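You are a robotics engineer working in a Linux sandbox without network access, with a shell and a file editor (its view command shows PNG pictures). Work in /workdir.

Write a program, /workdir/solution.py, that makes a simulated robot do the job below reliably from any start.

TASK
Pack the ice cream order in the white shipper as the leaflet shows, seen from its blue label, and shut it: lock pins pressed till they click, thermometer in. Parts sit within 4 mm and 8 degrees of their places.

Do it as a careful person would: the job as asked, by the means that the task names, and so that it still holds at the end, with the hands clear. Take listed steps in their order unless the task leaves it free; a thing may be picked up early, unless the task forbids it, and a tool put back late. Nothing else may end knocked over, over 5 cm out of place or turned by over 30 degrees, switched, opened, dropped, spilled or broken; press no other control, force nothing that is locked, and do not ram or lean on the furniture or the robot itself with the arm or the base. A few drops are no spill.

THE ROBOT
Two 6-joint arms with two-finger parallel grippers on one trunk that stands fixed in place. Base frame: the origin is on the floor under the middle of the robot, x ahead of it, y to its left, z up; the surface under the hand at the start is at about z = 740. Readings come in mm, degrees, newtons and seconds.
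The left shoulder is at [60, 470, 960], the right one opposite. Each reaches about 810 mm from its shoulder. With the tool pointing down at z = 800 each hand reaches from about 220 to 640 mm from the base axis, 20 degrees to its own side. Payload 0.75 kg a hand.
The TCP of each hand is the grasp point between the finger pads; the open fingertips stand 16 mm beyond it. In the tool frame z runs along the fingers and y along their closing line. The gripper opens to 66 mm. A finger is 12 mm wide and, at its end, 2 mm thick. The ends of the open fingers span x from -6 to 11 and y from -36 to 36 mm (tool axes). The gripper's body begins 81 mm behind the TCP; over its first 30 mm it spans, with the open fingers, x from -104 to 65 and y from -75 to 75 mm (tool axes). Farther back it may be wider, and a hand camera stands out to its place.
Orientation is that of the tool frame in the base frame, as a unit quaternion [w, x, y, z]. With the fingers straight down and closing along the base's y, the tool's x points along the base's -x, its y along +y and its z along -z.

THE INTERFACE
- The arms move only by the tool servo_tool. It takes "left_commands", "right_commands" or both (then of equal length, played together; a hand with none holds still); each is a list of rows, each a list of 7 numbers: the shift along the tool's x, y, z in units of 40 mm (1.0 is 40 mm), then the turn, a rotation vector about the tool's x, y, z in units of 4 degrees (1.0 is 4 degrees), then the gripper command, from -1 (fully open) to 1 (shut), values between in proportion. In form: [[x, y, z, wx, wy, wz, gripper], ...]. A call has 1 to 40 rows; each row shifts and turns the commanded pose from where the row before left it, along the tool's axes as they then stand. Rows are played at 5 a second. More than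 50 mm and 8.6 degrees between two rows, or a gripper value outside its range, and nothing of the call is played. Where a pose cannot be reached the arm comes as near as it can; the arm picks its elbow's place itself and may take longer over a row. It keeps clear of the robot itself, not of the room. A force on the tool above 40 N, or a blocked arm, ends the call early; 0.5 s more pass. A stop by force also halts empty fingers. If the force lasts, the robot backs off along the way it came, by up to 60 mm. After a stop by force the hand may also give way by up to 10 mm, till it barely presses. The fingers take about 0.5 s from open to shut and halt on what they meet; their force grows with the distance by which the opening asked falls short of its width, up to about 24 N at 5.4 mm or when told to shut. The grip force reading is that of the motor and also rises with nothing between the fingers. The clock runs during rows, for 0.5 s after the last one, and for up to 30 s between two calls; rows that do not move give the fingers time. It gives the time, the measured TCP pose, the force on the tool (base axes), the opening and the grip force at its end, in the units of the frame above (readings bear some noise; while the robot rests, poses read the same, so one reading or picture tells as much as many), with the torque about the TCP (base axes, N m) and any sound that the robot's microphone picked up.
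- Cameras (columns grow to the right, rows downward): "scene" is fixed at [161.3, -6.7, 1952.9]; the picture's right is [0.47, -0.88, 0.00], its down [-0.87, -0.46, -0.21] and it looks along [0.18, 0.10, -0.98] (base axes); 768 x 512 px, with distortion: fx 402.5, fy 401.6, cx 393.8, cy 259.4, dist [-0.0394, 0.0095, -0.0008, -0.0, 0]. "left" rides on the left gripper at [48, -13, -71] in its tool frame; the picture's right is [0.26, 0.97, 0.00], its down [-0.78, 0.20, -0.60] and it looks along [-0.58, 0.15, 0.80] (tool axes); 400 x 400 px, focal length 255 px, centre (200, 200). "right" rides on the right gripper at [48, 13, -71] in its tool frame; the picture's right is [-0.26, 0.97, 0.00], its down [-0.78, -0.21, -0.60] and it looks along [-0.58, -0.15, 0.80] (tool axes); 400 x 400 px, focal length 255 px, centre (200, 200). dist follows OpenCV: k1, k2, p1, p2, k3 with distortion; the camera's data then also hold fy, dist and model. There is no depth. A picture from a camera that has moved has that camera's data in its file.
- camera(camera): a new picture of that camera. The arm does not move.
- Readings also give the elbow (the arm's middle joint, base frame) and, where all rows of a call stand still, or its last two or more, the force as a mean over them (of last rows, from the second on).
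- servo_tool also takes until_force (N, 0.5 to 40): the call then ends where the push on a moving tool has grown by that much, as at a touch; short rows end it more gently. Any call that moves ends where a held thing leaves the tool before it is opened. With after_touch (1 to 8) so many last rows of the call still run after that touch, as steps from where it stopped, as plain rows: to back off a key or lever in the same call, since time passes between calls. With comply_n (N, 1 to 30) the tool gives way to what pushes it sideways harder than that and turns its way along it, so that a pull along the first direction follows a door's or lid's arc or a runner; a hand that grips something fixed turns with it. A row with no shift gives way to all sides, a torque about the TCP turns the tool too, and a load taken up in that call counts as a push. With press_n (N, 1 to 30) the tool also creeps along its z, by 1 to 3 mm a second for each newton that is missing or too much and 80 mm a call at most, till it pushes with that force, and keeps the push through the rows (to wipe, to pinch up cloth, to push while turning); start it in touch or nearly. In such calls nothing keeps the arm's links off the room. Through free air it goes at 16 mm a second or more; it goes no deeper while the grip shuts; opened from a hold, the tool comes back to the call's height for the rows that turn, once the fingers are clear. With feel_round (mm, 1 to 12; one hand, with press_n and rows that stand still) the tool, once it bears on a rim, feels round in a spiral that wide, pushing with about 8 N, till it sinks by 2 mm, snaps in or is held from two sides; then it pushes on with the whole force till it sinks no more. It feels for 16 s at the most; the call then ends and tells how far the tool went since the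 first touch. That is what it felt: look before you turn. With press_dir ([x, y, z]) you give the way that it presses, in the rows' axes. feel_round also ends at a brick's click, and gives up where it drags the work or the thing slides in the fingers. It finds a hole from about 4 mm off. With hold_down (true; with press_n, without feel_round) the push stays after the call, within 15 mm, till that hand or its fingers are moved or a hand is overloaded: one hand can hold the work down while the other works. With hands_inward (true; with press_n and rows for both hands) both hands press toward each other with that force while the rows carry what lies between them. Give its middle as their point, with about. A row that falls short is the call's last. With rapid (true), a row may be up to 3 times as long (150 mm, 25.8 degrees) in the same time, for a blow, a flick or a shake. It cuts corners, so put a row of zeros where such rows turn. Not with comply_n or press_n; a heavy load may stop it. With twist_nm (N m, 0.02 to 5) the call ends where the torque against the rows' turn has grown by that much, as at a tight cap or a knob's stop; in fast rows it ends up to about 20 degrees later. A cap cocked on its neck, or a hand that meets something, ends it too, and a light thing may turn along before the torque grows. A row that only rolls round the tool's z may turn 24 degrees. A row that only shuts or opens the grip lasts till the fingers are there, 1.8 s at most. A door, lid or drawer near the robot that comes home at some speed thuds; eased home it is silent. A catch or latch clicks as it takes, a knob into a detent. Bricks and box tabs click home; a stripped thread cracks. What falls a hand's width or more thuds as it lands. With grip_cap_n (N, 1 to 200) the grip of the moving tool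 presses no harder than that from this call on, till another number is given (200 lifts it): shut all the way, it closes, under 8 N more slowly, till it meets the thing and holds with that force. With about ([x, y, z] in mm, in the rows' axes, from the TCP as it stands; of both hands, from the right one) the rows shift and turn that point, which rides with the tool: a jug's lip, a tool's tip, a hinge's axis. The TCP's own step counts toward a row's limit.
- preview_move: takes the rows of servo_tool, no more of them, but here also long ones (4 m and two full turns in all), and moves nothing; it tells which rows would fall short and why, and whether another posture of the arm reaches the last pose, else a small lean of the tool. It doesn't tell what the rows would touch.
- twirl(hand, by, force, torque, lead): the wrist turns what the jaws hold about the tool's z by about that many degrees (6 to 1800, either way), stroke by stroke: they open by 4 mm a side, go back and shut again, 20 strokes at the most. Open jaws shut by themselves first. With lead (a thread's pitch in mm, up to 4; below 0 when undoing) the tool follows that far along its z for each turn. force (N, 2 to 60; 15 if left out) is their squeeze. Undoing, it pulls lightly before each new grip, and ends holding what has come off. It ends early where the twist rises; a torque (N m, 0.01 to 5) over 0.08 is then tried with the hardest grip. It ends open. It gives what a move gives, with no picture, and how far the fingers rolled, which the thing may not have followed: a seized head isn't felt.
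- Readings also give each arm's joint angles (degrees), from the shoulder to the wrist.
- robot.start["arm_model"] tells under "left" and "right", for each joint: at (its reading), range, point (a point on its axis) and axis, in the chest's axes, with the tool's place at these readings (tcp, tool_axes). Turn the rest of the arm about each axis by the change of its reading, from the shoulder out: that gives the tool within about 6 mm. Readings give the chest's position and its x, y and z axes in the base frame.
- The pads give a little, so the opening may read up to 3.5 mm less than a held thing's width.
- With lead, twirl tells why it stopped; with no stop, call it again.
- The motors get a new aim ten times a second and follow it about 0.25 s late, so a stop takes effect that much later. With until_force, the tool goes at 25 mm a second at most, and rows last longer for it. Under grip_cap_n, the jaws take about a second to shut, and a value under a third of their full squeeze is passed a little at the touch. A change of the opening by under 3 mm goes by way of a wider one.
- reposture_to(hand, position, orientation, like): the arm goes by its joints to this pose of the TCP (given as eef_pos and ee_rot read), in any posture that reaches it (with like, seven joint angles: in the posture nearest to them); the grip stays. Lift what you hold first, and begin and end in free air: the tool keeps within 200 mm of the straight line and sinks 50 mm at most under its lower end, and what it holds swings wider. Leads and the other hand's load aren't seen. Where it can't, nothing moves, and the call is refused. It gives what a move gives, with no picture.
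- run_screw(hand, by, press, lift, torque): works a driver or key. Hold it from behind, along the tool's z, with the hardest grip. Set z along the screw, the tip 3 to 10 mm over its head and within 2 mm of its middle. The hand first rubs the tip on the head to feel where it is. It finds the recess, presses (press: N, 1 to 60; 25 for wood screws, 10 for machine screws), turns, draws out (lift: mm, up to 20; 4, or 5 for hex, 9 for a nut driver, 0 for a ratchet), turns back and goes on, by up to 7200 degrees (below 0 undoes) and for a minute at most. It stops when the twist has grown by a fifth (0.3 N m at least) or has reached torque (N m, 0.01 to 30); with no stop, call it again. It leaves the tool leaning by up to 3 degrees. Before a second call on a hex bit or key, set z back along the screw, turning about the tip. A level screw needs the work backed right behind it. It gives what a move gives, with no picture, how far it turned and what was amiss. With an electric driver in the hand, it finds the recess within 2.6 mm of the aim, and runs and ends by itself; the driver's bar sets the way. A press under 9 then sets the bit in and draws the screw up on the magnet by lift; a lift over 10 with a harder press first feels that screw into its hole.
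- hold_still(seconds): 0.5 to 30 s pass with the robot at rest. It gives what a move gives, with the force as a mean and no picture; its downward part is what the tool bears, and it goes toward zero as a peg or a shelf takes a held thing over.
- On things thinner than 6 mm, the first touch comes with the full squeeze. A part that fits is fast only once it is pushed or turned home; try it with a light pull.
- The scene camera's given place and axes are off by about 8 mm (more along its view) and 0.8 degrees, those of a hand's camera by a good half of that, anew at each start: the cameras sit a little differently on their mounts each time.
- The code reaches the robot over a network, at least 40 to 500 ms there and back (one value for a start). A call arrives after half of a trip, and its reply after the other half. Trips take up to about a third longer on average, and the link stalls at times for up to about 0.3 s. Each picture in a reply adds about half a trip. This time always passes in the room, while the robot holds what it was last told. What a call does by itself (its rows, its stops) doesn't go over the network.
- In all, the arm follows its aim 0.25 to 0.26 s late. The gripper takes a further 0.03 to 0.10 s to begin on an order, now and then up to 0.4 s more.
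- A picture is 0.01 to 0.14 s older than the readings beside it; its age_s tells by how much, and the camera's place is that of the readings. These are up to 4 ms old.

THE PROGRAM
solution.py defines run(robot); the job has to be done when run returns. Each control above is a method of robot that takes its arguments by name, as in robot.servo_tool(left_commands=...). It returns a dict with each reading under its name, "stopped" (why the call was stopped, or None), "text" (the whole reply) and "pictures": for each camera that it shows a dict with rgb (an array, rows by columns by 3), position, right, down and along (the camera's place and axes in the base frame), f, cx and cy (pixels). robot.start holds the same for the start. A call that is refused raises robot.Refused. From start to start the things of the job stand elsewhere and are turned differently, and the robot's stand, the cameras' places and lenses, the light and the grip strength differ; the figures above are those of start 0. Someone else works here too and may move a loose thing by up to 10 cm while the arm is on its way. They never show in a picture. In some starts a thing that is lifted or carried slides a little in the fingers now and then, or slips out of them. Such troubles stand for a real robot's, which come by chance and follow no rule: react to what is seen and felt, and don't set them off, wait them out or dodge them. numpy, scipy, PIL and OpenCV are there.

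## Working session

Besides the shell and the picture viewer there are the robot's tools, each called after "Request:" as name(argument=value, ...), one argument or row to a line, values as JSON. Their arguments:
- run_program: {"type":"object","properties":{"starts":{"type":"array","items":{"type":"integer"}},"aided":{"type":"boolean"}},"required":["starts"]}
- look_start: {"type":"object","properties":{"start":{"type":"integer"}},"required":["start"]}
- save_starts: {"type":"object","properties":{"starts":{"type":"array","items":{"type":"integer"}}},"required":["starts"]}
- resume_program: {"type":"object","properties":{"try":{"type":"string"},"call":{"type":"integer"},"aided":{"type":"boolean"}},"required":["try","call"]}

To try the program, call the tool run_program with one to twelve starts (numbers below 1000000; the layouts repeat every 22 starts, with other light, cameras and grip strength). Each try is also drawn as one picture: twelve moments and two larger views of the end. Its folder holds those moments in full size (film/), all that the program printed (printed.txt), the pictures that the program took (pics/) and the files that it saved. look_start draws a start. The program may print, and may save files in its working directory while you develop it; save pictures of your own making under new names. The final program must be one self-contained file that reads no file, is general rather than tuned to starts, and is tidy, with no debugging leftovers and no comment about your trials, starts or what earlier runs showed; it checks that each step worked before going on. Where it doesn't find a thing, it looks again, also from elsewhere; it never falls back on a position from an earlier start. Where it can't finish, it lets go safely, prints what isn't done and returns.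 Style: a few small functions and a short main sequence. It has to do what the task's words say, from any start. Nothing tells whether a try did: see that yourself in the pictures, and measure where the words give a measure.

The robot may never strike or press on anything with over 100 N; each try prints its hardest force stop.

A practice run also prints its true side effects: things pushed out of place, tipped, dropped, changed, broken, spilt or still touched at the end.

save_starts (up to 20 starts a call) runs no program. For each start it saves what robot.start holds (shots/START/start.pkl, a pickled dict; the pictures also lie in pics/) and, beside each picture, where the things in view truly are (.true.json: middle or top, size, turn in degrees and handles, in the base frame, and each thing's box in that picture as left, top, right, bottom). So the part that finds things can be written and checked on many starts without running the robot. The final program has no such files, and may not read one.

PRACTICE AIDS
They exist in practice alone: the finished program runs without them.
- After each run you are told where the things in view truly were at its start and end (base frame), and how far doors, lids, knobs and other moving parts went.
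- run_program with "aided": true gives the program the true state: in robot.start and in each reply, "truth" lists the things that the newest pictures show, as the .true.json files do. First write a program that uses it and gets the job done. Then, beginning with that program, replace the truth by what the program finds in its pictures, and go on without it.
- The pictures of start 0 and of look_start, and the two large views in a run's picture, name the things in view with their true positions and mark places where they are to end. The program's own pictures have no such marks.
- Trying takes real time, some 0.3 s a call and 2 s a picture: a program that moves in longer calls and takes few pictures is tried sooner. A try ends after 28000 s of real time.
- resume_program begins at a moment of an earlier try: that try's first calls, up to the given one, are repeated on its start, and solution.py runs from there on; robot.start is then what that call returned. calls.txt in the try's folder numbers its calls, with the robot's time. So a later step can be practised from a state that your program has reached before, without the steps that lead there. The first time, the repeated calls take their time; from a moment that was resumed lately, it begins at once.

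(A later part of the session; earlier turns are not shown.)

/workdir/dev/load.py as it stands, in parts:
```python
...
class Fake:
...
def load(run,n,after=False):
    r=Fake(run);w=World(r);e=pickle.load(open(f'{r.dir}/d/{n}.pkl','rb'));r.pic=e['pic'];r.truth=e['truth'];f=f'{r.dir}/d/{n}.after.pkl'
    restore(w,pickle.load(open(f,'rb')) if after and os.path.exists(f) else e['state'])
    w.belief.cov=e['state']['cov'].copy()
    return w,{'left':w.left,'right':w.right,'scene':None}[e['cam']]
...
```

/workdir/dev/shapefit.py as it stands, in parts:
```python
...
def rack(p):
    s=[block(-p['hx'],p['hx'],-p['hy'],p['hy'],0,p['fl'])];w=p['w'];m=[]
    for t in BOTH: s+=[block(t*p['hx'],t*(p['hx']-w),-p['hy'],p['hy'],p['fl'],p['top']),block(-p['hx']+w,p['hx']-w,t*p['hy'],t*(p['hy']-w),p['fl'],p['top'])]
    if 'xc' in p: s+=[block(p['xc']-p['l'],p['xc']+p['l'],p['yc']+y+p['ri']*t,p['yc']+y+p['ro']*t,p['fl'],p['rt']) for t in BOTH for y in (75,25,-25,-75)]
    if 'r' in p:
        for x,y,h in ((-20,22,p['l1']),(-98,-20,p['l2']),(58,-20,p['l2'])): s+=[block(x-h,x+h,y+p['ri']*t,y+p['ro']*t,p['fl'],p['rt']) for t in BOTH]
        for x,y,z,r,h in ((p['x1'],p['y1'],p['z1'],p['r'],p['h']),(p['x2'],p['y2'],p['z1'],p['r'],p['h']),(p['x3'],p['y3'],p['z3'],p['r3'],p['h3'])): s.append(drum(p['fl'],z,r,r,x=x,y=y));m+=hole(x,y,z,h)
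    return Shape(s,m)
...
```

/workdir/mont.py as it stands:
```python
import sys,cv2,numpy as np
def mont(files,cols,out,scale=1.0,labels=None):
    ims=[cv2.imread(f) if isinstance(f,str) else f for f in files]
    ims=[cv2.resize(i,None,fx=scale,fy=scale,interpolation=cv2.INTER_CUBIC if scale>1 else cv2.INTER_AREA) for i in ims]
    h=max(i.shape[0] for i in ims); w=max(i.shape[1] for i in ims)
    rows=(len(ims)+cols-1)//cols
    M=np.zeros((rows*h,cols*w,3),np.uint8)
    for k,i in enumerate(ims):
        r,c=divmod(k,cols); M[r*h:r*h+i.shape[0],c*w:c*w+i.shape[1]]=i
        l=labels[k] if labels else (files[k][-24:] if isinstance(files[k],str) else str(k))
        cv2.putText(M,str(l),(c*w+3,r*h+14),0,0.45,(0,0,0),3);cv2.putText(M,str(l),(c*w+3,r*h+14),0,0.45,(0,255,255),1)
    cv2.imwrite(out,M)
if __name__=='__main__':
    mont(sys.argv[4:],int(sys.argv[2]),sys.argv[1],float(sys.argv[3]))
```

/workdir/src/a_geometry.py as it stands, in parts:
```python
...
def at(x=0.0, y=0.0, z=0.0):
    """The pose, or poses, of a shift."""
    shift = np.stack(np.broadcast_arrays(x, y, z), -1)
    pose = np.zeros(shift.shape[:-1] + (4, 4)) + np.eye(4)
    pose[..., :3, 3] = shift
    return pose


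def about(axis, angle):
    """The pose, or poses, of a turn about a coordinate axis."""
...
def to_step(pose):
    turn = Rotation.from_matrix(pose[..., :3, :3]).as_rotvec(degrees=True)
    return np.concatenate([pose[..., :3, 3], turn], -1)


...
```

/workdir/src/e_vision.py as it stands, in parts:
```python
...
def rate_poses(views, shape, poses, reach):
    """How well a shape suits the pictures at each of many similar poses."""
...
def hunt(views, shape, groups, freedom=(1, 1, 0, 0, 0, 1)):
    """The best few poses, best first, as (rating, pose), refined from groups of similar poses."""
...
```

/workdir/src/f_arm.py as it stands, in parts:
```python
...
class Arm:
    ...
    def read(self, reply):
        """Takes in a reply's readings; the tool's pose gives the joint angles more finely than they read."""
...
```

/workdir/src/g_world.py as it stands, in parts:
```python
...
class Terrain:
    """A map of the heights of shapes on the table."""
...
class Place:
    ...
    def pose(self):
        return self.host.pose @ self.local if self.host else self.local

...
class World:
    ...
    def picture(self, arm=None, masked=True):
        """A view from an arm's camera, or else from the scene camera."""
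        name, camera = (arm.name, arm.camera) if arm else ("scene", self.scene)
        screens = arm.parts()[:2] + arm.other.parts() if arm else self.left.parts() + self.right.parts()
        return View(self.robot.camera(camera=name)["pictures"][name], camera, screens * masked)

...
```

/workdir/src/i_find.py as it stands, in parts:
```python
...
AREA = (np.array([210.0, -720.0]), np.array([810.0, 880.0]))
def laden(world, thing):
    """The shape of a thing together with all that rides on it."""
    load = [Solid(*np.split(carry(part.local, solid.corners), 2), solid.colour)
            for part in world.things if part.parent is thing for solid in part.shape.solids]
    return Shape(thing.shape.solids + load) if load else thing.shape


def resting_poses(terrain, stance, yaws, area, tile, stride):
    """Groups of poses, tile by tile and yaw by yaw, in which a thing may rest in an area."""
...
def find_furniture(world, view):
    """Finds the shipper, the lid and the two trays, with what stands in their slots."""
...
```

Request:
run_program(
  starts=[132,133,134,135,136,137,138,139,140],
)

```text
start 132: the program ran to its end; ended at 2013 s after 1150 calls; force stops 0; side effects: none; picture: runs/040_start132/film.png
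truly, at the start (base frame, mm): insulated shipper middle [557.0, 171.0, 788.0], turned -91.0 degrees; shipper lid middle [493.0, 574.0, 768.0], turned -90.0 degrees; slim ice brick middle [549.0, -90.0, 789.0], turned 0.0 degrees; slim ice brick middle [549.0, -140.0, 789.0], turned 0.0 degrees; slim ice brick middle [549.0, -190.0, 789.0], turned 0.0 degrees; slim ice brick middle [549.0, -240.0, 789.0], turned 0.0 degrees; strawberry ice cream cup middle [334.0, -208.0, 774.0], turned -112.0 degrees; strawberry ice cream cup middle [498.0, -359.0, 766.0], turned 93.0 degrees; chocolate ice cream cup middle [298.0, -307.0, 766.0], turned 148.0 degrees; chocolate ice cream cup middle [406.0, -78.0, 774.0], turned 87.0 degrees; pistachio ice cream cup middle [328.0, -93.0, 774.0], turned -99.0 degrees; pistachio ice cream cup middle [392.0, -347.0, 766.0], turned -18.0 degrees; long card divider middle [356.0, 190.0, 768.0], turned -90.0 degrees; short card divider middle [314.0, 268.0, 768.0], turned -90.0 degrees; short card divider middle [314.0, 112.0, 768.0], turned -90.0 degrees; dial thermometer middle [359.0, 322.0, 778.0], turned -90.0 degrees
truly, at the end (base frame, mm): insulated shipper middle [518.0, 187.0, 788.0], turned -90.0 degrees; shipper lid middle [519.0, 186.0, 853.0], turned 90.0 degrees; dial thermometer middle [520.0, 186.0, 865.0], turned -144.0 degrees; lock pin middle [517.0, 18.0, 834.0], turned -154.0 degrees; lock pin middle [518.0, 356.0, 834.0], turned -49.0 degrees; teal t-shirt middle [462.0, -569.0, 784.0], its own corners (two of the hem, then the upper outer ends) [[473.0, -638.0, 741.0], [469.0, -428.0, 749.0], [523.0, -515.0, 741.0], [512.0, -554.0, 741.0]], the middle of its top edge [534.0, -499.0, 741.0], 14% lying open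; narrow tray middle [331.0, 170.0, 767.0], turned -90.0 degrees; frozen goods tray middle [466.0, -165.0, 751.0], turned -90.0 degrees
The order is packed and shut.

start 133: the program ran to its end; ended at 2042 s after 1035 calls; force stops 0; side effects: none; picture: runs/040_start133/film.png
truly, at the start (base frame, mm): insulated shipper middle [669.0, 174.0, 788.0], turned 0.0 degrees; shipper lid middle [477.0, 559.0, 768.0], turned 171.0 degrees; slim ice brick middle [599.0, -40.0, 789.0], turned 0.0 degrees; slim ice brick middle [599.0, -90.0, 789.0], turned 0.0 degrees; slim ice brick middle [599.0, -140.0, 789.0], turned 0.0 degrees; slim ice brick middle [599.0, -190.0, 789.0], turned 0.0 degrees; strawberry ice cream cup middle [373.0, -178.0, 774.0], turned -26.0 degrees; strawberry ice cream cup middle [462.0, -146.0, 774.0], turned -175.0 degrees; chocolate ice cream cup middle [561.0, -291.0, 766.0], turned -83.0 degrees; chocolate ice cream cup middle [469.0, -40.0, 774.0], turned -90.0 degrees; pistachio ice cream cup middle [391.0, -40.0, 774.0], turned -40.0 degrees; pistachio ice cream cup middle [472.0, -315.0, 766.0], turned -87.0 degrees; long card divider middle [406.0, 240.0, 768.0], turned -90.0 degrees; short card divider middle [364.0, 318.0, 768.0], turned -90.0 degrees; short card divider middle [364.0, 162.0, 768.0], turned -90.0 degrees; dial thermometer middle [331.0, 297.0, 760.0], turned -90.0 degrees
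truly, at the end (base frame, mm): insulated shipper middle [580.0, 210.0, 788.0], turned -84.0 degrees; shipper lid middle [579.0, 211.0, 853.0], turned 96.0 degrees; dial thermometer middle [580.0, 210.0, 865.0], turned -20.0 degrees; lock pin middle [562.0, 378.0, 834.0], turned -73.0 degrees; lock pin middle [598.0, 42.0, 833.0], turned 56.0 degrees; teal t-shirt middle [511.0, -519.0, 784.0], its own corners (two of the hem, then the upper outer ends) [[523.0, -588.0, 741.0], [519.0, -378.0, 749.0], [572.0, -465.0, 741.0], [562.0, -504.0, 741.0]], the middle of its top edge [584.0, -449.0, 741.0], 14% lying open; narrow tray middle [383.0, 218.0, 767.0], turned -90.0 degrees
Mishap: the first pictures do not agree.
The order is packed and shut.

start 134: the program ran to its end; ended at 2038 s after 1002 calls; force stops 0; side effects: none; picture: runs/040_start134/film.png
truly, at the start (base frame, mm): insulated shipper middle [559.0, 189.0, 788.0], turned -88.0 degrees; shipper lid middle [478.0, 560.0, 768.0], turned 166.0 degrees; slim ice brick middle [549.0, -90.0, 789.0], turned 0.0 degrees; slim ice brick middle [549.0, -140.0, 789.0], turned 0.0 degrees; slim ice brick middle [549.0, -190.0, 789.0], turned 0.0 degrees; slim ice brick middle [549.0, -240.0, 789.0], turned 0.0 degrees; strawberry ice cream cup middle [341.0, -165.0, 774.0], turned -90.0 degrees; strawberry ice cream cup middle [361.0, -381.0, 766.0], turned 23.0 degrees; chocolate ice cream cup middle [341.0, -240.0, 774.0], turned -65.0 degrees; chocolate ice cream cup middle [419.0, -90.0, 774.0], turned -90.0 degrees; pistachio ice cream cup middle [643.0, -340.0, 766.0], turned -153.0 degrees; pistachio ice cream cup middle [419.0, -165.0, 774.0], turned -65.0 degrees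; long card divider middle [356.0, 190.0, 768.0], turned -90.0 degrees; short card divider middle [314.0, 268.0, 768.0], turned -90.0 degrees; short card divider middle [314.0, 112.0, 768.0], turned -90.0 degrees; dial thermometer middle [359.0, 322.0, 778.0], turned -90.0 degrees
truly, at the end (base frame, mm): insulated shipper middle [515.0, 236.0, 788.0], turned -83.0 degrees; shipper lid middle [516.0, 235.0, 853.0], turned 97.0 degrees; dial thermometer middle [515.0, 234.0, 865.0], turned -119.0 degrees; lock pin middle [494.0, 403.0, 834.0], turned -11.0 degrees; lock pin middle [535.0, 68.0, 834.0], turned -142.0 degrees; teal t-shirt middle [462.0, -569.0, 784.0], its own corners (two of the hem, then the upper outer ends) [[473.0, -638.0, 741.0], [469.0, -428.0, 749.0], [523.0, -515.0, 741.0], [512.0, -554.0, 741.0]], the middle of its top edge [534.0, -499.0, 741.0], 14% lying open; narrow tray middle [333.0, 172.0, 767.0], turned -90.0 degrees; frozen goods tray middle [466.0, -165.0, 751.0], turned -90.0 degrees
Mishap: the chocolate cup has moved.
Mishap: the right arm did not get there (stopped in row 7 (right hand): the held thing left the tool; the commanded pose is now the measured one).
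The order is packed and shut.

start 135: the program ran to its end; ended at 1871 s after 977 calls; force stops 0; side effects: none; picture: runs/040_start135/film.png
truly, at the start (base frame, mm): insulated shipper middle [636.0, 161.0, 788.0], turned -1.0 degrees; shipper lid middle [469.0, 544.0, 768.0], turned 9.0 degrees; slim ice brick middle [549.0, -90.0, 789.0], turned 0.0 degrees; slim ice brick middle [549.0, -140.0, 789.0], turned 0.0 degrees; slim ice brick middle [549.0, -190.0, 789.0], turned 0.0 degrees; slim ice brick middle [549.0, -240.0, 789.0], turned 0.0 degrees; strawberry ice cream cup middle [341.0, -165.0, 774.0], turned -90.0 degrees; strawberry ice cream cup middle [419.0, -240.0, 774.0], turned -115.0 degrees; chocolate ice cream cup middle [501.0, -333.0, 766.0], turned 81.0 degrees; chocolate ice cream cup middle [458.0, -14.0, 766.0], turned -5.0 degrees; pistachio ice cream cup middle [341.0, -90.0, 774.0], turned -40.0 degrees; pistachio ice cream cup middle [419.0, -165.0, 774.0], turned -65.0 degrees; long card divider middle [356.0, 190.0, 768.0], turned -90.0 degrees; short card divider middle [314.0, 268.0, 768.0], turned -90.0 degrees; short card divider middle [314.0, 112.0, 768.0], turned -90.0 degrees; dial thermometer middle [359.0, 322.0, 778.0], turned -90.0 degrees
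truly, at the end (base frame, mm): insulated shipper middle [523.0, 237.0, 788.0], turned -87.0 degrees; shipper lid middle [524.0, 238.0, 853.0], turned -87.0 degrees; dial thermometer middle [525.0, 236.0, 865.0], turned -135.0 degrees; lock pin middle [515.0, 406.0, 834.0], turned -12.0 degrees; lock pin middle [532.0, 69.0, 834.0], turned 2.0 degrees; teal t-shirt middle [461.0, -569.0, 784.0], its own corners (two of the hem, then the upper outer ends) [[473.0, -638.0, 741.0], [469.0, -428.0, 749.0], [522.0, -515.0, 741.0], [512.0, -554.0, 741.0]], the middle of its top edge [534.0, -499.0, 741.0], 14% lying open; narrow tray middle [332.0, 170.0, 767.0], turned -90.0 degrees; frozen goods tray middle [466.0, -165.0, 751.0], turned -90.0 degrees
Mishap: the first pictures do not agree.
The order is packed and shut.

start 136: the program ran to its end; ended at 2233 s after 1097 calls; force stops 0; side effects: none; picture: runs/040_start136/film.png
truly, at the start (base frame, mm): insulated shipper middle [700.0, 170.0, 788.0], turned 172.0 degrees; shipper lid middle [506.0, 587.0, 768.0], turned 0.0 degrees; slim ice brick middle [599.0, -40.0, 789.0], turned 0.0 degrees; slim ice brick middle [599.0, -90.0, 789.0], turned 0.0 degrees; slim ice brick middle [599.0, -140.0, 789.0], turned 0.0 degrees; slim ice brick middle [599.0, -190.0, 789.0], turned 0.0 degrees; strawberry ice cream cup middle [391.0, -115.0, 774.0], turned -90.0 degrees; strawberry ice cream cup middle [625.0, -317.0, 766.0], turned 143.0 degrees; chocolate ice cream cup middle [490.0, -321.0, 766.0], turned -71.0 degrees; chocolate ice cream cup middle [355.0, -295.0, 766.0], turned 24.0 degrees; pistachio ice cream cup middle [391.0, -40.0, 774.0], turned -40.0 degrees; pistachio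 ice cream cup middle [472.0, -170.0, 774.0], turned -118.0 degrees; long card divider middle [406.0, 240.0, 768.0], turned -90.0 degrees; short card divider middle [364.0, 318.0, 768.0], turned -90.0 degrees; short card divider middle [364.0, 162.0, 768.0], turned -90.0 degrees; dial thermometer middle [551.0, 331.0, 769.0], turned -19.0 degrees
truly, at the end (base frame, mm): insulated shipper middle [571.0, 275.0, 788.0], turned 97.0 degrees; shipper lid middle [572.0, 275.0, 853.0], turned -83.0 degrees; dial thermometer middle [571.0, 274.0, 865.0], turned -143.0 degrees; lock pin middle [550.0, 443.0, 834.0], turned 107.0 degrees; lock pin middle [591.0, 107.0, 833.0], turned -30.0 degrees; teal t-shirt middle [511.0, -519.0, 784.0], its own corners (two of the hem, then the upper outer ends) [[523.0, -588.0, 741.0], [519.0, -378.0, 749.0], [572.0, -465.0, 741.0], [562.0, -504.0, 741.0]], the middle of its top edge [584.0, -449.0, 741.0], 14% lying open; narrow tray middle [384.0, 220.0, 767.0], turned -90.0 degrees
Mishap: the first pictures do not agree.
Mishap: the right arm did not get there (stopped in row 7 (right hand): the held thing left the tool; the commanded pose is now the measured one).
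Mishap: the left arm did not get there (stopped in row 9 (left hand): the held thing left the tool; the commanded pose is now the measured one).
The order is packed and shut.

start 137: the program ran to its end; ended at 1980 s after 918 calls; force stops 0; side effects: none; picture: runs/040_start137/film.png
truly, at the start (base frame, mm): insulated shipper middle [590.0, 214.0, 788.0], turned -92.0 degrees; shipper lid middle [509.0, 544.0, 768.0], turned 0.0 degrees; slim ice brick middle [599.0, -40.0, 789.0], turned 0.0 degrees; slim ice brick middle [599.0, -90.0, 789.0], turned 0.0 degrees; slim ice brick middle [599.0, -140.0, 789.0], turned 0.0 degrees; slim ice brick middle [599.0, -190.0, 789.0], turned 0.0 degrees; strawberry ice cream cup middle [391.0, -115.0, 774.0], turned -90.0 degrees; strawberry ice cream cup middle [469.0, -190.0, 774.0], turned -115.0 degrees; chocolate ice cream cup middle [381.0, -314.0, 766.0], turned 72.0 degrees; chocolate ice cream cup middle [571.0, -293.0, 766.0], turned 65.0 degrees; pistachio ice cream cup middle [391.0, -40.0, 774.0], turned -40.0 degrees; pistachio ice cream cup middle [469.0, -115.0, 774.0], turned -65.0 degrees; long card divider middle [406.0, 240.0, 768.0], turned -90.0 degrees; short card divider middle [364.0, 318.0, 768.0], turned -90.0 degrees; short card divider middle [364.0, 162.0, 768.0], turned -90.0 degrees; dial thermometer middle [306.0, 399.0, 769.0], turned -163.0 degrees
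truly, at the end (base frame, mm): insulated shipper middle [573.0, 226.0, 788.0], turned -84.0 degrees; shipper lid middle [573.0, 226.0, 853.0], turned -83.0 degrees; dial thermometer middle [574.0, 226.0, 865.0], turned -72.0 degrees; lock pin middle [554.0, 394.0, 833.0], turned 160.0 degrees; lock pin middle [592.0, 58.0, 834.0], turned 114.0 degrees; teal t-shirt middle [511.0, -519.0, 784.0], its own corners (two of the hem, then the upper outer ends) [[523.0, -588.0, 741.0], [519.0, -378.0, 749.0], [572.0, -465.0, 741.0], [562.0, -504.0, 741.0]], the middle of its top edge [584.0, -449.0, 741.0], 14% lying open; narrow tray middle [383.0, 220.0, 767.0], turned -90.0 degrees; frozen goods tray middle [516.0, -115.0, 751.0], turned -90.0 degrees
Mishap: the pistachio cup has moved.
The order is packed and shut.

start 138: the program ran to its end; ended at 1850 s after 1040 calls; force stops 0; side effects: none; picture: runs/040_start138/film.png
truly, at the start (base frame, mm): insulated shipper middle [617.0, 314.0, 788.0], turned -93.0 degrees; shipper lid middle [522.0, 674.0, 768.0], turned -4.0 degrees; slim ice brick middle [599.0, 60.0, 789.0], turned 0.0 degrees; slim ice brick middle [599.0, 10.0, 789.0], turned 0.0 degrees; slim ice brick middle [599.0, -40.0, 789.0], turned 0.0 degrees; slim ice brick middle [599.0, -90.0, 789.0], turned 0.0 degrees; strawberry ice cream cup middle [486.0, -196.0, 766.0], turned 170.0 degrees; strawberry ice cream cup middle [469.0, -90.0, 774.0], turned -115.0 degrees; chocolate ice cream cup middle [391.0, -90.0, 774.0], turned -65.0 degrees; pistachio ice cream cup middle [469.0, -15.0, 774.0], turned -65.0 degrees; long card divider middle [406.0, 340.0, 768.0], turned -90.0 degrees; short card divider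 middle [364.0, 418.0, 768.0], turned -90.0 degrees; short card divider middle [364.0, 262.0, 768.0], turned -90.0 degrees; dial thermometer middle [468.0, 479.0, 769.0], turned 154.0 degrees; lock pin middle [328.0, 247.0, 763.0], turned 52.0 degrees; lock pin middle [346.0, -172.0, 763.0], turned -168.0 degrees
truly, at the end (base frame, mm): insulated shipper middle [570.0, 352.0, 788.0], turned -82.0 degrees; shipper lid middle [569.0, 353.0, 853.0], turned -82.0 degrees; dial thermometer middle [568.0, 353.0, 865.0], turned 21.0 degrees; lock pin middle [548.0, 520.0, 834.0], turned -30.0 degrees; lock pin middle [593.0, 185.0, 833.0], turned -81.0 degrees; narrow tray middle [384.0, 320.0, 767.0], turned -90.0 degrees; teal t-shirt middle [511.0, -419.0, 784.0], its own corners (two of the hem, then the upper outer ends) [[523.0, -488.0, 741.0], [519.0, -278.0, 749.0], [572.0, -365.0, 741.0], [562.0, -404.0, 741.0]], the middle of its top edge [584.0, -349.0, 741.0], 14% lying open
The order is packed and shut.

start 139: the program ran to its end; ended at 509 s after 175 calls; force stops 0; side effects: none; picture: runs/040_start139/film.png
truly, at the start (base frame, mm): insulated shipper middle [528.0, 278.0, 788.0], turned -93.0 degrees; shipper lid middle [475.0, 618.0, 768.0], turned 1.0 degrees; slim ice brick middle [549.0, 10.0, 789.0], turned 0.0 degrees; slim ice brick middle [549.0, -40.0, 789.0], turned 0.0 degrees; slim ice brick middle [549.0, -90.0, 789.0], turned 0.0 degrees; slim ice brick middle [549.0, -140.0, 789.0], turned 0.0 degrees; strawberry ice cream cup middle [323.0, -249.0, 766.0], turned -180.0 degrees; strawberry ice cream cup middle [340.0, -110.0, 774.0], turned -3.0 degrees; chocolate ice cream cup middle [629.0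, -270.0, 766.0], turned -143.0 degrees; chocolate ice cream cup middle [419.0, 10.0, 774.0], turned -90.0 degrees; pistachio ice cream cup middle [341.0, 10.0, 774.0], turned -40.0 degrees; pistachio ice cream cup middle [425.0, -110.0, 774.0], turned 97.0 degrees; long card divider middle [356.0, 290.0, 768.0], turned -90.0 degrees; short card divider middle [314.0, 368.0, 768.0], turned -90.0 degrees; short card divider middle [314.0, 212.0, 768.0], turned -90.0 degrees; dial thermometer middle [359.0, 422.0, 778.0], turned -90.0 degrees
truly, at the end (base frame, mm): insulated shipper middle [528.0, 278.0, 788.0], turned -93.0 degrees; shipper lid middle [475.0, 618.0, 768.0], turned 1.0 degrees; slim ice brick middle [549.0, 10.0, 789.0], turned 0.0 degrees; slim ice brick middle [549.0, -40.0, 789.0], turned 0.0 degrees; slim ice brick middle [549.0, -90.0, 789.0], turned 0.0 degrees; slim ice brick middle [549.0, -140.0, 789.0], turned 0.0 degrees; strawberry ice cream cup middle [323.0, -249.0, 766.0], turned -180.0 degrees; strawberry ice cream cup middle [340.0, -110.0, 774.0], turned -3.0 degrees; chocolate ice cream cup middle [629.0, -270.0, 766.0], turned -143.0 degrees; chocolate ice cream cup middle [419.0, 10.0, 774.0], turned -90.0 degrees; pistachio ice cream cup middle [425.0, -110.0, 774.0], turned 97.0 degrees; long card divider middle [356.0, 290.0, 768.0], turned -90.0 degrees; short card divider middle [314.0, 368.0, 768.0], turned -90.0 degrees; short card divider middle [314.0, 212.0, 768.0], turned -90.0 degrees; dial thermometer middle [359.0, 422.0, 778.0], turned -90.0 degrees; lock pin middle [258.0, 54.0, 763.0], turned 75.0 degrees
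Mishap: the first pictures do not agree.
Mishap: the divider rack stands the other way round.
Mishap: the first pictures do not agree.
Mishap: the divider rack stands the other way round.
Mishap: the divider rack stands the other way round.
Mishap: the divider rack stands the other way round.
Mishap: the divider rack stands the other way round.
Mishap: the divider rack stands the other way round.
Not done: lid, long divider, short divider, short divider, ice brick, ice brick, ice brick, ice brick, strawberry cup, strawberry cup, chocolate cup, chocolate cup, pistachio cup, pistachio cup, lock pin, lock pin, thermometer.

start 140: the program ran to its end; ended at 1887 s after 983 calls; force stops 0; side effects: none; picture: runs/040_start140/film.png
truly, at the start (base frame, mm): insulated shipper middle [597.0, 222.0, 788.0], turned -86.0 degrees; shipper lid middle [531.0, 592.0, 768.0], turned -10.0 degrees; slim ice brick middle [599.0, -40.0, 789.0], turned 0.0 degrees; slim ice brick middle [599.0, -90.0, 789.0], turned 0.0 degrees; slim ice brick middle [599.0, -140.0, 789.0], turned 0.0 degrees; slim ice brick middle [599.0, -190.0, 789.0], turned 0.0 degrees; strawberry ice cream cup middle [319.0, -172.0, 766.0], turned -135.0 degrees; strawberry ice cream cup middle [428.0, -280.0, 766.0], turned -123.0 degrees; chocolate ice cream cup middle [718.0, -259.0, 766.0], turned 113.0 degrees; chocolate ice cream cup middle [469.0, -40.0, 774.0], turned -90.0 degrees; pistachio ice cream cup middle [391.0, -40.0, 774.0], turned -40.0 degrees; pistachio ice cream cup middle [424.0, -140.0, 774.0], turned 99.0 degrees; long card divider middle [406.0, 240.0, 768.0], turned -90.0 degrees; short card divider middle [364.0, 318.0, 768.0], turned -90.0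 degrees; short card divider middle [364.0, 162.0, 768.0], turned -90.0 degrees; dial thermometer middle [409.0, 372.0, 778.0], turned -90.0 degrees
truly, at the end (base frame, mm): insulated shipper middle [569.0, 269.0, 788.0], turned -84.0 degrees; shipper lid middle [569.0, 270.0, 853.0], turned -85.0 degrees; dial thermometer middle [570.0, 269.0, 865.0], turned -124.0 degrees; lock pin middle [585.0, 101.0, 833.0], turned -90.0 degrees; lock pin middle [552.0, 437.0, 834.0], turned 120.0 degrees; teal t-shirt middle [511.0, -519.0, 784.0], its own corners (two of the hem, then the upper outer ends) [[523.0, -588.0, 741.0], [519.0, -378.0, 749.0], [572.0, -465.0, 741.0], [562.0, -504.0, 741.0]], the middle of its top edge [584.0, -449.0, 741.0], 14% lying open; narrow tray middle [383.0, 221.0, 767.0], turned -90.0 degrees
Mishap: the first pictures do not agree.
The order is packed and shut.
```

```bash
cd /workdir; cat dev/sum.sh; dev/sum.sh 040 | cut -c1-200 | head -70
```

```text
#!/bin/bash
for r in /workdir/runs/$1_*; do echo "== $(basename $r) verdicts $(grep -c VERDICT $r/notes.txt) $(grep END $r/notes.txt)"; grep -E "MISHAP|STOCK|found in hand" $r/notes.txt | sed -E 's/  */ /g; s/^\[([0-9]+) [0-9]+s\]/\1/; s/; the commanded.*//; s/did not get there \(stopped in row//' | cut -c1-110 | head -${2:-10}; done
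== 040_start132 verdicts 17 [1150 2013s] END real 1922 cpu 182
== 040_start133 verdicts 17 [1035 2042s] END real 1896 cpu 212
32 MISHAP the first pictures do not agree
207 STOCK chocolate cup True 14
265 STOCK short divider True 2
== 040_start134 verdicts 17 [1002 2038s] END real 1897 cpu 208
420 MISHAP the chocolate cup has moved
421 STOCK chocolate cup False 2
705 MISHAP the right arm  7 (right hand): the held thing left the tool
710 STOCK ice brick False 0
== 040_start135 verdicts 17 [977 1871s] END real 1757 cpu 157
30 MISHAP the first pictures do not agree
229 STOCK short divider True 2
== 040_start136 verdicts 17 [1097 2233s] END real 2022 cpu 196
33 MISHAP the first pictures do not agree
761 MISHAP the right arm  7 (right hand): the held thing left the tool
766 STOCK ice brick False 0
1024 MISHAP the left arm  9 (left hand): the held thing left the tool
1029 STOCK thermometer False 0
== 040_start137 verdicts 17 [918 1980s] END real 1805 cpu 171
259 MISHAP the pistachio cup has moved
260 STOCK pistachio cup False 2
== 040_start138 verdicts 18 [1040 1850s] END real 1799 cpu 161
== 040_start139 verdicts 0 [175 508s] END real 645 cpu 88
32 MISHAP the first pictures do not agree
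51 MISHAP the divider rack stands the other way round
81 MISHAP the first pictures do not agree
100 MISHAP the divider rack stands the other way round
118 MISHAP the divider rack stands the other way round
136 MISHAP the divider rack stands the other way round
154 MISHAP the divider rack stands the other way round
173 MISHAP the divider rack stands the other way round
== 040_start140 verdicts 17 [983 1887s] END real 1760 cpu 158
32 MISHAP the first pictures do not agree
```

```bash
cd /workdir; grep -c "do not agree\|other way" runs/03[456]_*/notes.txt | tr '\n' ' ' | sed 's/runs.//g; s/.notes.txt//g'; echo; grep -n demand old/src_034/*.py; diff old/src_034/e_vision.py src/e_vision.py; head -45 runs/040_start139/notes.txt | cut -c1-190; for s in 133 135 136 140; do echo == $s; sed -n '1,/MISHAP/p' runs/040_start$s/notes.txt | grep -v offset | cut -c1-150; done
```

```text
034_start101:0 034_start102:0 034_start104:0 034_start107:0 034_start108:1 034_start109:0 034_start111:0 034_start113:2 034_start114:0 035_start110:0 035_start112:0 035_start115:0 035_start116:0 035_start117:0 035_start118:0 035_start119:0 035_start120:0 035_start122:0 036_start123:0 036_start124:0 036_start125:0 036_start126:0 036_start127:0 036_start128:0 036_start129:0 036_start130:0 036_start131:0 
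old/src_034/g_world.py:99:        self.demand = 0.78  # the share of edges that have to match for an arm's errors to count as learnt
old/src_034/i_find.py:254:    if min(typical + best) < world.demand:
old/src_034/i_find.py:255:        world.demand -= 0.06
10a11
> PLAIN = 0.78  # a share that leaves no doubt
71c72,73
<                 cues = np.array([(100 * layer).astype(np.uint8) for layer in (*self._edge_maps(), *self._colour_maps())])
---
>                 layers = itertools.chain(self._edge_maps(), self._colour_maps())
>                 cues = np.array([(100 * layer).astype(np.uint8) for layer in layers])
171c173,174
<         for screen, place, margin in [(shape, pose, -0.15 - shape.rounding)] + [(*other, 0.4) for other in screens or ()]:
---
>         others = [(*other, 0.4) for other in screens or ()]
>         for screen, place, margin in [(shape, pose, -0.15 - shape.rounding)] + others:
[5 12s] furniture lid True [475.94 617.02 740.    -0.     0.     1.77]
[5 12s] furniture shipper True [530.98 277.61 740.     0.     0.    87.91]
[5 12s] furniture divider rack True [369.29 209.55 740.     0.     0.   -89.01]
[5 12s] furniture brick tray True [469.77 -65.32 740.    -0.    -0.     0.04]
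[7 24s] fingers True [ 3.32 -1.58 -1.   -0.21  0.21  0.09]
[8 24s] look L sh0:93 dira2:42! brtr3:64 icbr7:93 lodi4:87 shdi5:4! icbr8:97 icbr9:94 icbr10:92
[10 31s] look L li1:99 sh0:83
[12 36s] look L sh0:94 dira2:43! li1:95 lodi4:48! shdi6:0! shdi5:5!
[14 40s] look L sh0:89 dira2:43! brtr3:66 li1:94 lodi4:7! icbr7:92 shdi6:14! shdi5:0!
[16 45s] look L dira2:43! sh0:88 lodi4:52! shdi6:21! shdi5:0! li1:90 brtr3:64
[18 50s] look L dira2:41! li1:98 sh0:74 shdi5:81
[18 50s] offset [ 0.84  0.24 -0.45 -3.55 -0.99  3.44] [0.45 0.12 0.15 0.06 0.09 0.19] [ 3.43 -1.51 -1.   -0.19  0.12  0.03]
[18 50s] rack 0.21 0.17
[21 61s] fingers True [-4.28  0.06 -8.26  0.03 -0.19  0.37]
[22 61s] look R sh0:65 brtr3:83 icbr8:94 icbr7:93 icbr9:96 icbr10:91 dira2:38!
[24 67s] look R brtr3:64 sh0:67 dira2:37! icbr9:97 icbr8:99 icbr7:96 icbr10:93 lodi4:38! shdi6:29!
[26 73s] look R sh0:72 dira2:47! brtr3:58 li1:75 lodi4:22! shdi6:34! icbr7:96 icbr8:83 shdi5:80 icbr9:96
[28 77s] look R dira2:49! brtr3:43! sh0:78 lodi4:14! shdi6:7! shdi5:56 icbr10:98 icbr7:100 icbr8:95 icbr9:100
[30 82s] look R brtr3:79 icbr10:100 icbr9:98 icbr8:100 icbr7:96
[32 86s] look R brtr3:78 icbr10:90 icbr9:96
[32 86s] offset [-1.47 -0.48  0.52  2.73  0.8  -0.44] [0.08 0.17 0.25 0.09 0.13 0.2 ] [-4.38  0.11 -8.29  0.04 -0.13  0.39]
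[32 86s] MISHAP the first pictures do not agree
[32 86s] CHECKPOINT mishap
[37 98s] furniture lid True [475.92 617.12 740.    -0.     0.     1.79]
[37 98s] furniture shipper True [530.92 277.68 740.     0.     0.    87.93]
[37 98s] furniture divider rack True [377.08 266.61 740.     0.    -0.    86.4 ]
[37 98s] furniture brick tray True [469.74 -65.64 740.    -0.    -0.     0.2 ]
[39 111s] fingers True [ 3.27 -1.61 -1.   -0.23  0.23  0.09]
[40 111s] look L sh0:94 brtr3:77 dira2:16! icbr7:95 icbr8:94 icbr9:92 icbr10:88 lodi4:46! shdi6:19! shdi5:26!
[42 120s] look L li1:99
[44 124s] look L sh0:96 li1:94 dira2:41! lodi4:36! shdi5:45! shdi6:71 brtr3:42!
[46 129s] look L dira2:23! sh0:86 li1:96 lodi4:51! shdi6:22! shdi5:0!
[48 132s] look L dira2:29! sh0:72 li1:93 lodi4:25! shdi5:8! shdi6:3!
[51 143s] look L brtr3:70 dira2:33! icbr8:91 icbr7:76 icbr9:88 icbr10:88 shdi5:34! lodi4:27!
[51 143s] offset [ 0.83  0.15 -0.27 -3.57 -1.12  3.59] [0.45 0.12 0.15 0.07 0.1  0.22] [ 3.6  -1.57 -0.97 -0.21  0.04  0.08]
[51 143s] rack 0.1 0.1
[51 143s] MISHAP the divider rack stands the other way round
[51 143s] CHECKPOINT mishap
[56 152s] furniture lid True [475.95 617.08 740.    -0.     0.     1.77]
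[56 152s] furniture shipper True [530.84 277.64 740.     0.     0.    87.92]
[56 152s] furniture divider rack False [ 711.79  277.55  740.     -0.     -0.   -118.67]
[56 152s] furniture brick tray True [469.83 -65.64 740.    -0.    -0.     0.1 ]
[58 165s] fingers True [ 3.31 -1.6  -0.95 -0.21  0.21  0.12]
[59 165s] look L sh0:94 brtr3:78 icbr7:99 icbr8:100 icbr9:100 icbr10:97
[61 172s] look L li1:100
== 133
[5 12s] furniture lid True [474.09 552.94 740.    -0.    -0.    -8.96]
[5 12s] furniture shipper True [660.68 165.79 740.    -0.    -0.    -0.16]
[5 12s] furniture divider rack True [376.34 213.68 740.    -0.     0.   -90.25]
[5 12s] furniture brick tray True [ 505.12 -123.43  740.     -0.     -0.     -0.24]
[7 25s] fingers True [ 0.75 -2.44  3.83  0.08  0.5   0.19]
[8 25s] look L sh0:91 brtr3:79 icbr7:90 icbr8:94 icbr9:95 icbr10:98 dira2:100
[10 31s] look L sh0:79 li1:99 dira2:98 shdi5:94 lodi4:100
[12 37s] look L sh0:93 li1:97 dira2:95 brtr3:90 lodi4:95
[14 41s] look L dira2:91 sh0:87 li1:100 brtr3:45! lodi4:97 shdi6:97 shdi5:83
[16 46s] look L dira2:89 sh0:91 li1:99 lodi4:16! shdi5:99 shdi6:94
[18 51s] look L sh0:91 li1:99 dira2:99 lodi4:94 shdi5:100 brtr3:76 icbr7:69
[18 51s] rack 0.43 0.33
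[21 60s] fingers True [-3.43 -2.22 -0.06  0.39 -0.42  0.09]
[22 60s] look R sh0:66 brtr3:69 icbr8:74 icbr9:64 icbr7:78 icbr10:71
[24 66s] look R brtr3:51! icbr9:73 icbr8:79 dira2:63 icbr10:75 icbr7:78
[26 70s] look R sh0:77 dira2:36! brtr3:62 shdi6:8! icbr7:26! lodi4:60 icbr8:17! icbr9:21! icbr10:34! shdi5:5!
[28 75s] look R brtr3:54! sh0:68 dira2:77 icbr10:80 icbr9:83 icbr7:65 icbr8:54!
[30 79s] look R brtr3:45! icbr9:78 icbr10:74 icbr8:31! icbr7:57
[32 86s] look R brtr3:34! dira2:42! icbr10:72 shdi6:20! icbr9:64 icbr8:60 lodi4:67 icbr7:49!
[32 86s] MISHAP the first pictures do not agree
== 135
[5 11s] furniture lid True [469.49 549.26 740.    -0.    -0.     9.11]
[5 11s] furniture shipper True [636.14 167.79 740.    -0.    -0.    -1.23]
[5 11s] furniture divider rack True [860.11  63.41 740.    -0.    -0.   -92.14]
[5 11s] furniture brick tray True [ 463.99 -158.51  740.      0.      0.     -0.11]
[7 25s] fingers True [-1.19  0.76 -2.55 -0.19 -0.02 -0.04]
[8 25s] look L sh0:94 dira2:8! lodi4:61 brtr3:24! shdi6:6! shdi5:29!
[10 30s] look L sh0:84 li1:100 dira2:10! shdi5:29! lodi4:17!
[12 36s] look L sh0:96 brtr3:75 dira2:1! icbr7:88 li1:90 shdi6:0! icbr8:73
[14 42s] look L sh0:97 dira2:17! lodi4:36! shdi6:49! brtr3:66 icbr7:76 shdi5:10!
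[16 46s] look L sh0:83 dira2:0!
[16 46s] rack 0.04 -0.0
[19 57s] fingers True [ 3.82 -1.94  1.23  0.17 -0.23  0.27]
[20 57s] look R sh0:54! brtr3:81 icbr7:98 dira2:6! icbr9:90 icbr8:90 icbr10:96 shdi6:7!
[22 63s] look R brtr3:86 sh0:86 dira2:16! icbr8:99 icbr10:96 icbr9:96 icbr7:96 lodi4:26! shdi6:21! shdi5:25!
[24 69s] look R sh0:95 brtr3:87 icbr8:96 icbr7:100 icbr9:92 li1:97
[26 73s] look R brtr3:94 sh0:83 icbr7:82
[28 80s] look R brtr3:46! dira2:28! sh0:91 icbr10:88 icbr9:88 icbr8:94 lodi4:0! shdi6:43! icbr7:94
[30 83s] look R brtr3:93 icbr10:86 dira2:13! icbr9:83 icbr8:94 shdi6:56
[30 83s] MISHAP the first pictures do not agree
== 136
[5 11s] furniture lid True [511.63 602.66 740.     0.    -0.    -0.  ]
[5 11s] furniture shipper True [699.83 182.05 740.    -0.    -0.   172.25]
[5 11s] furniture divider rack True [383.12 232.21 740.    -0.    -0.   -89.66]
[5 11s] furniture brick tray True [ 512.56 -103.03  740.      0.     -0.      0.03]
[7 25s] fingers False [0. 0. 0. 0. 0. 0.]
[8 25s] look L sh0:92 icbr7:86 brtr3:58 icbr8:97 icbr9:97 icbr10:95
[10 31s] fingers True [-0.04 -2.11  5.3   0.21  0.4  -0.12]
[11 31s] look L li1:99 sh0:66 dira2:99
[13 39s] look L sh0:94 li1:96 dira2:93 brtr3:93
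[15 44s] look L dira2:90 sh0:86 li1:100 lodi4:63 brtr3:59 shdi6:100 shdi5:98
[17 50s] look L dira2:99 li1:97 sh0:81 lodi4:56 shdi5:100 shdi6:100
[19 54s] look L li1:96 dira2:98 sh0:43! shdi5:93 lodi4:74
[19 54s] rack 0.44 0.19
[22 64s] fingers True [ 6.08  4.96  0.58 -0.11 -0.28 -0.28]
[23 64s] look R sh0:91 brtr3:66 dira2:93 icbr8:90 icbr7:98 icbr9:88 icbr10:98 shdi6:74 lodi4:43!
[25 70s] look R brtr3:77 sh0:80 dira2:79 icbr7:97 icbr8:98 icbr9:99 icbr10:90 shdi6:90 lodi4:54!
[27 74s] look R dira2:87 brtr3:72 sh0:97 lodi4:52! icbr7:98 icbr8:92 shdi6:84 shdi5:89 li1:88
[29 79s] look R dira2:89 brtr3:54! lodi4:57 shdi6:79 sh0:22! shdi5:77
[31 88s] look R brtr3:13! icbr8:85 icbr9:91 icbr7:71 icbr10:100
[33 94s] look R brtr3:93 icbr10:100 icbr9:100
[33 94s] MISHAP the first pictures do not agree
== 140
[5 11s] furniture lid True [528.6  593.33 740.     0.    -0.    -9.84]
[5 11s] furniture shipper True [596.05 221.   740.    -0.     0.    94.45]
[5 11s] furniture divider rack True [383.39 216.48 740.    -0.    -0.   -89.32]
[5 11s] furniture brick tray True [ 517.43 -118.44  740.      0.     -0.      0.78]
[7 26s] fingers True [-3.5   3.14 -4.91  0.1   0.02 -0.22]
[8 26s] look L sh0:94 dira2:98 li1:98 lodi4:96 shdi5:92 shdi6:83
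[10 31s] look L li1:99
[12 38s] look L sh0:82 dira2:92 brtr3:70 lodi4:94 icbr7:89 icbr8:69 icbr9:57 icbr10:70 shdi6:96 shdi5:86
[14 42s] look L dira2:93 brtr3:67 lodi4:94 shdi6:100 shdi5:100
[16 47s] look L dira2:92 sh0:86 brtr3:78 lodi4:96 shdi5:99 shdi6:93 icbr9:60 icbr8:67 icbr7:88 icbr10:65
[18 52s] look L dira2:71 sh0:68 li1:83 lodi4:87 shdi5:83 brtr3:51! shdi6:76
[18 52s] rack 0.39 0.29
[21 64s] fingers True [-0.16 -1.71 -1.09 -0.1  -0.08 -0.13]
[22 64s] look R sh0:89 dira2:63 brtr3:42! icbr8:70 icbr7:87 li1:81 lodi4:87 shdi6:59 shdi5:49! icbr9:67
[24 72s] look R brtr3:54! icbr7:94 icbr9:75 icbr8:98 icbr10:92 sh0:61
[26 77s] look R sh0:80 brtr3:44! dira2:80 icbr7:64 icbr9:77 lodi4:95 icbr8:65 icbr10:61 li1:85
[28 82s] look R brtr3:34! sh0:75 dira2:95 icbr10:74 icbr7:89 icbr9:76 icbr8:59
[30 86s] look R brtr3:79 icbr10:94 icbr9:97 dira2:64 icbr8:100
[32 93s] look R brtr3:75 icbr10:94 icbr9:98 icbr8:100 icbr7:100 dira2:62 sh0:100
[32 93s] MISHAP the first pictures do not agree
```

```bash
cd /workdir; python - <<'E'
import pickle,cv2,numpy as np
ims=[pickle.load(open(f'runs/040_start{s}/d/5.pkl','rb'))['pic']['rgb'][:,:,::-1] for s in (139,135)]
cv2.imwrite('tmp/a.png',np.hstack([cv2.resize(np.ascontiguousarray(i[20:380,160:560]),None,fx=2,fy=2,interpolation=cv2.INTER_CUBIC) for i in ims]))
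E
```

```text
(no output)
```

View /workdir/tmp/a.png

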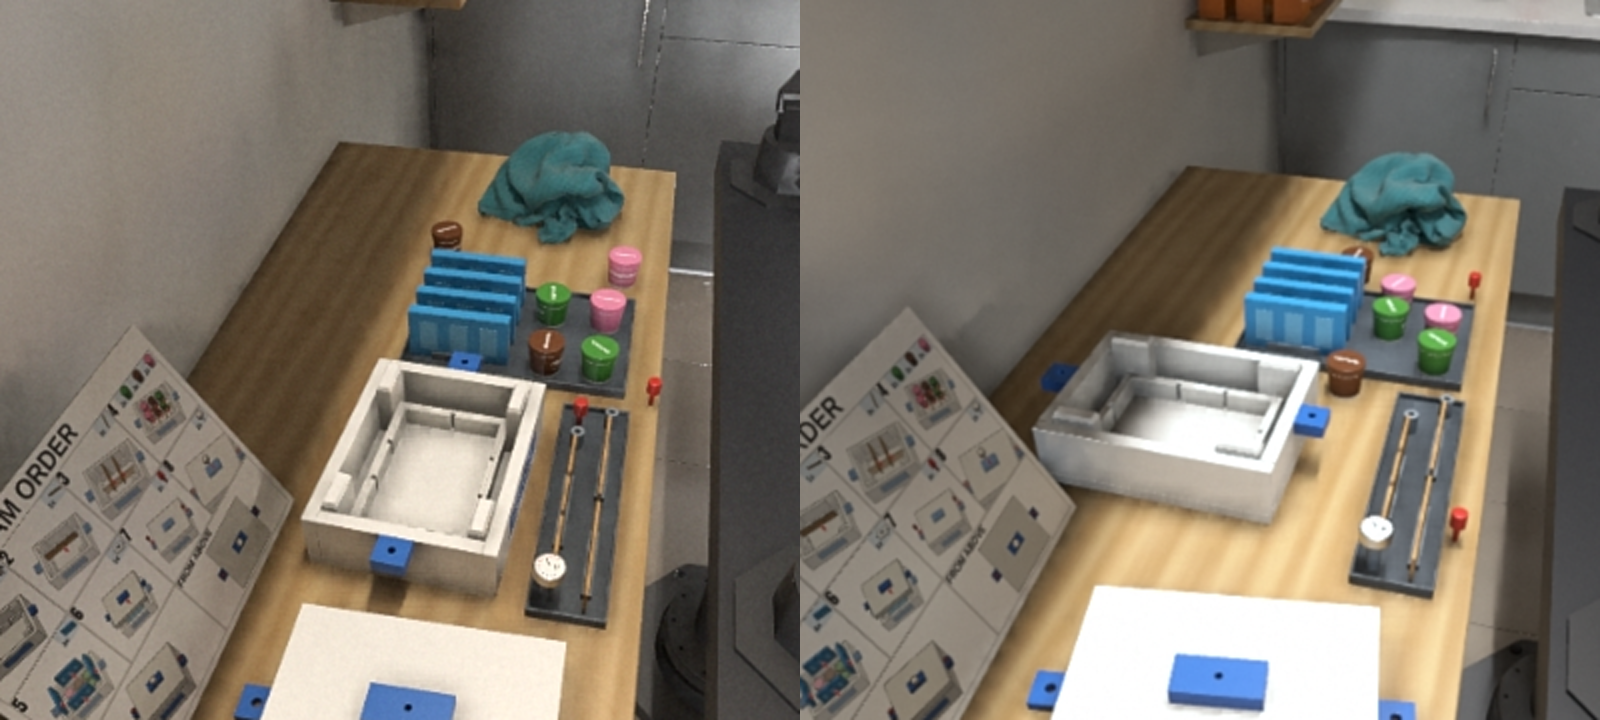

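```bash
cd /workdir; cat > dev/tfurn.py <<'E'
# furniture search on all parked scene pictures; reference = state after the survey
exec(open('/workdir/dev/load.py').read())
import re
def note(*a): pass
runs={}
for d in sorted(glob.glob('/workdir/runs/0[2-9]*')):
    if os.path.exists(d+'/d/5.pkl') and int(os.path.basename(d)[:3])>=25: runs[int(d.split('start')[1])]=os.path.basename(d)
REF={}
for s in range(22):
    T=json.load(open(f'/workdir/shots/{s}/pics/000_scene.true.json'))['things']
    REF[s]=T
def ref(s):
    T=REF[s%22]+sum([json.load(open(f))['things'] for f in glob.glob(f'/workdir/shots/{s%22}/pics/000_[lr]*.true.json')],[]);g=lambda k:[q for q in T if k in q['name']]
    b=np.array(max(g('slim ice'),key=lambda q:q['centre'][1])['centre'][:2])
    return [np.array(g('shipper lid')[0]['centre'][:2]),np.array(g('insulated')[0]['centre'][:2]),b+[-215,260],b+[-85,-75]]
part,parts=map(int,sys.argv[1].split('/'));seeds=int(sys.argv[2]);only=list(map(int,sys.argv[3:]))
bad=n=0;t0=time.time()
for s,run in list(runs.items())[part::parts]:
    if only and s not in only: continue
    for seed in range(seeds):
        r=Fake(run);w=World(r);e=pickle.load(open(f'{r.dir}/d/5.pkl','rb'))
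        if e['cam']!='scene': break
        r.pic=e['pic']
        for a,d in zip(w.arms,e['state']['arms']): a.angles=d['angles']
        find_furniture(w,w.picture());n+=1
        errs=[norm(t.pose[:2,3]-q) for t,q in zip((w.lid,w.shipper,w.rack,w.tray),ref(s))];yaw=to_step(w.rack.pose)[5]
        if max(errs)>30 or abs(yaw+90)>4: bad+=1;print(run,seed,np.round(errs),round(yaw),flush=True)
print('bad',bad,'of',n,'s each',(time.time()-t0)/n)
E
(OMP_NUM_THREADS=1 python dev/tfurn.py 0/2 1 > tmp/f0.txt 2>&1 &  OMP_NUM_THREADS=1 python dev/tfurn.py 1/2 1 > tmp/f1.txt 2>&1; wait); cat tmp/f0.txt tmp/f1.txt | head -40
```

```text
029_start54 0 [13. 12. 32. 12.] -90
bad 1 of 37 s each 12.355000798766678
025_start3 0 [13. 15. 14. 18.] 90
036_start125 0 [ 6.  6. 10.  5.] 90
040_start139 0 [ 2.  3. 42.  6.] 91
bad 3 of 36 s each 12.17834092511071
```

```bash
cd /workdir; cat > tmp/t21.py <<'E'
exec(open('/workdir/dev/load.py').read())
for run,tp in (('040_start139',(337,270)),('040_start135',(331,176)),('036_start125',None)):
    r=Fake(run);w=World(r);e=pickle.load(open(f'{r.dir}/d/5.pkl','rb'));r.pic=e['pic']
    for a,d in zip(w.arms,e['state']['arms']): a.angles=d['angles']
    v=w.picture();find_furniture(w,v);v.pose=w.scene.pose;sh=laden(w,w.rack)
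    P=at(*(tp or w.rack.pose[:2,3]),740)@about(Z,-90)
    h=hunt([v],sh,[P[None]]*9)[0];print('true',h[0],to_step(h[1]))
    for name,p in (('true',h[1]),('flip',h[1]@about(Z,180)),('6deg',h[1]@about(Z,6)),('3deg',h[1]@about(Z,3)),('7mm',h[1]@at(0,7)),('found',w.rack.pose)):
        print(name,[rate_poses([v],sh,p[None],k)[0].round(2) for k in (5,2,0)])
    f=sorted([rate_poses([v],sh,g,5).max() for g in resting_poses(Terrain([]),np.eye(4),range(0,360,12),AREA,315,15)])[::-1];print(np.round(f[:50:5],2))
E
python tmp/t21.py 2>&1 | grep -v "furniture [lsb]" | sed 's/np.float64//g' | head -40
```

```text
[0 0s] furniture divider rack True [369.29 209.55 740.     0.     0.   -89.01]
true 0.33098234656368436 [337.64 273.03 740.     0.     0.   -89.48]
true [(0.41), (0.39), (0.32)]
flip [(0.37), (0.35), (0.27)]
6deg [(0.41), (0.34), (0.23)]
3deg [(0.41), (0.38), (0.27)]
7mm [(0.41), (0.35), (0.23)]
found [(0.44), (0.34), (0.23)]
[0.45 0.44 0.44 0.43 0.41 0.41 0.41 0.4  0.4  0.4 ]
[0 0s] furniture divider rack True [335.67 173.61 740.     0.     0.   -89.99]
true 0.33756867803704355 [335.97 172.41 740.     0.     0.   -89.6 ]
true [(0.38), (0.39), (0.34)]
flip [(0.35), (0.34), (0.27)]
6deg [(0.37), (0.32), (0.2)]
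3deg [(0.37), (0.36), (0.25)]
7mm [(0.38), (0.36), (0.27)]
found [(0.38), (0.38), (0.33)]
[0.42 0.4  0.4  0.39 0.38 0.38 0.38 0.37 0.37 0.37]
[0 0s] furniture divider rack True [378.89 216.82 740.    -0.     0.   -89.9 ]
true 0.4484163875668754 [376.58 217.86 740.     0.     0.   -89.76]
true [(0.53), (0.51), (0.45)]
flip [(0.51), (0.49), (0.38)]
6deg [(0.47), (0.38), (0.25)]
3deg [(0.51), (0.46), (0.35)]
7mm [(0.5), (0.41), (0.28)]
found [(0.53), (0.51), (0.41)]
[0.48 0.45 0.36 0.34 0.33 0.33 0.33 0.32 0.32 0.32]
```

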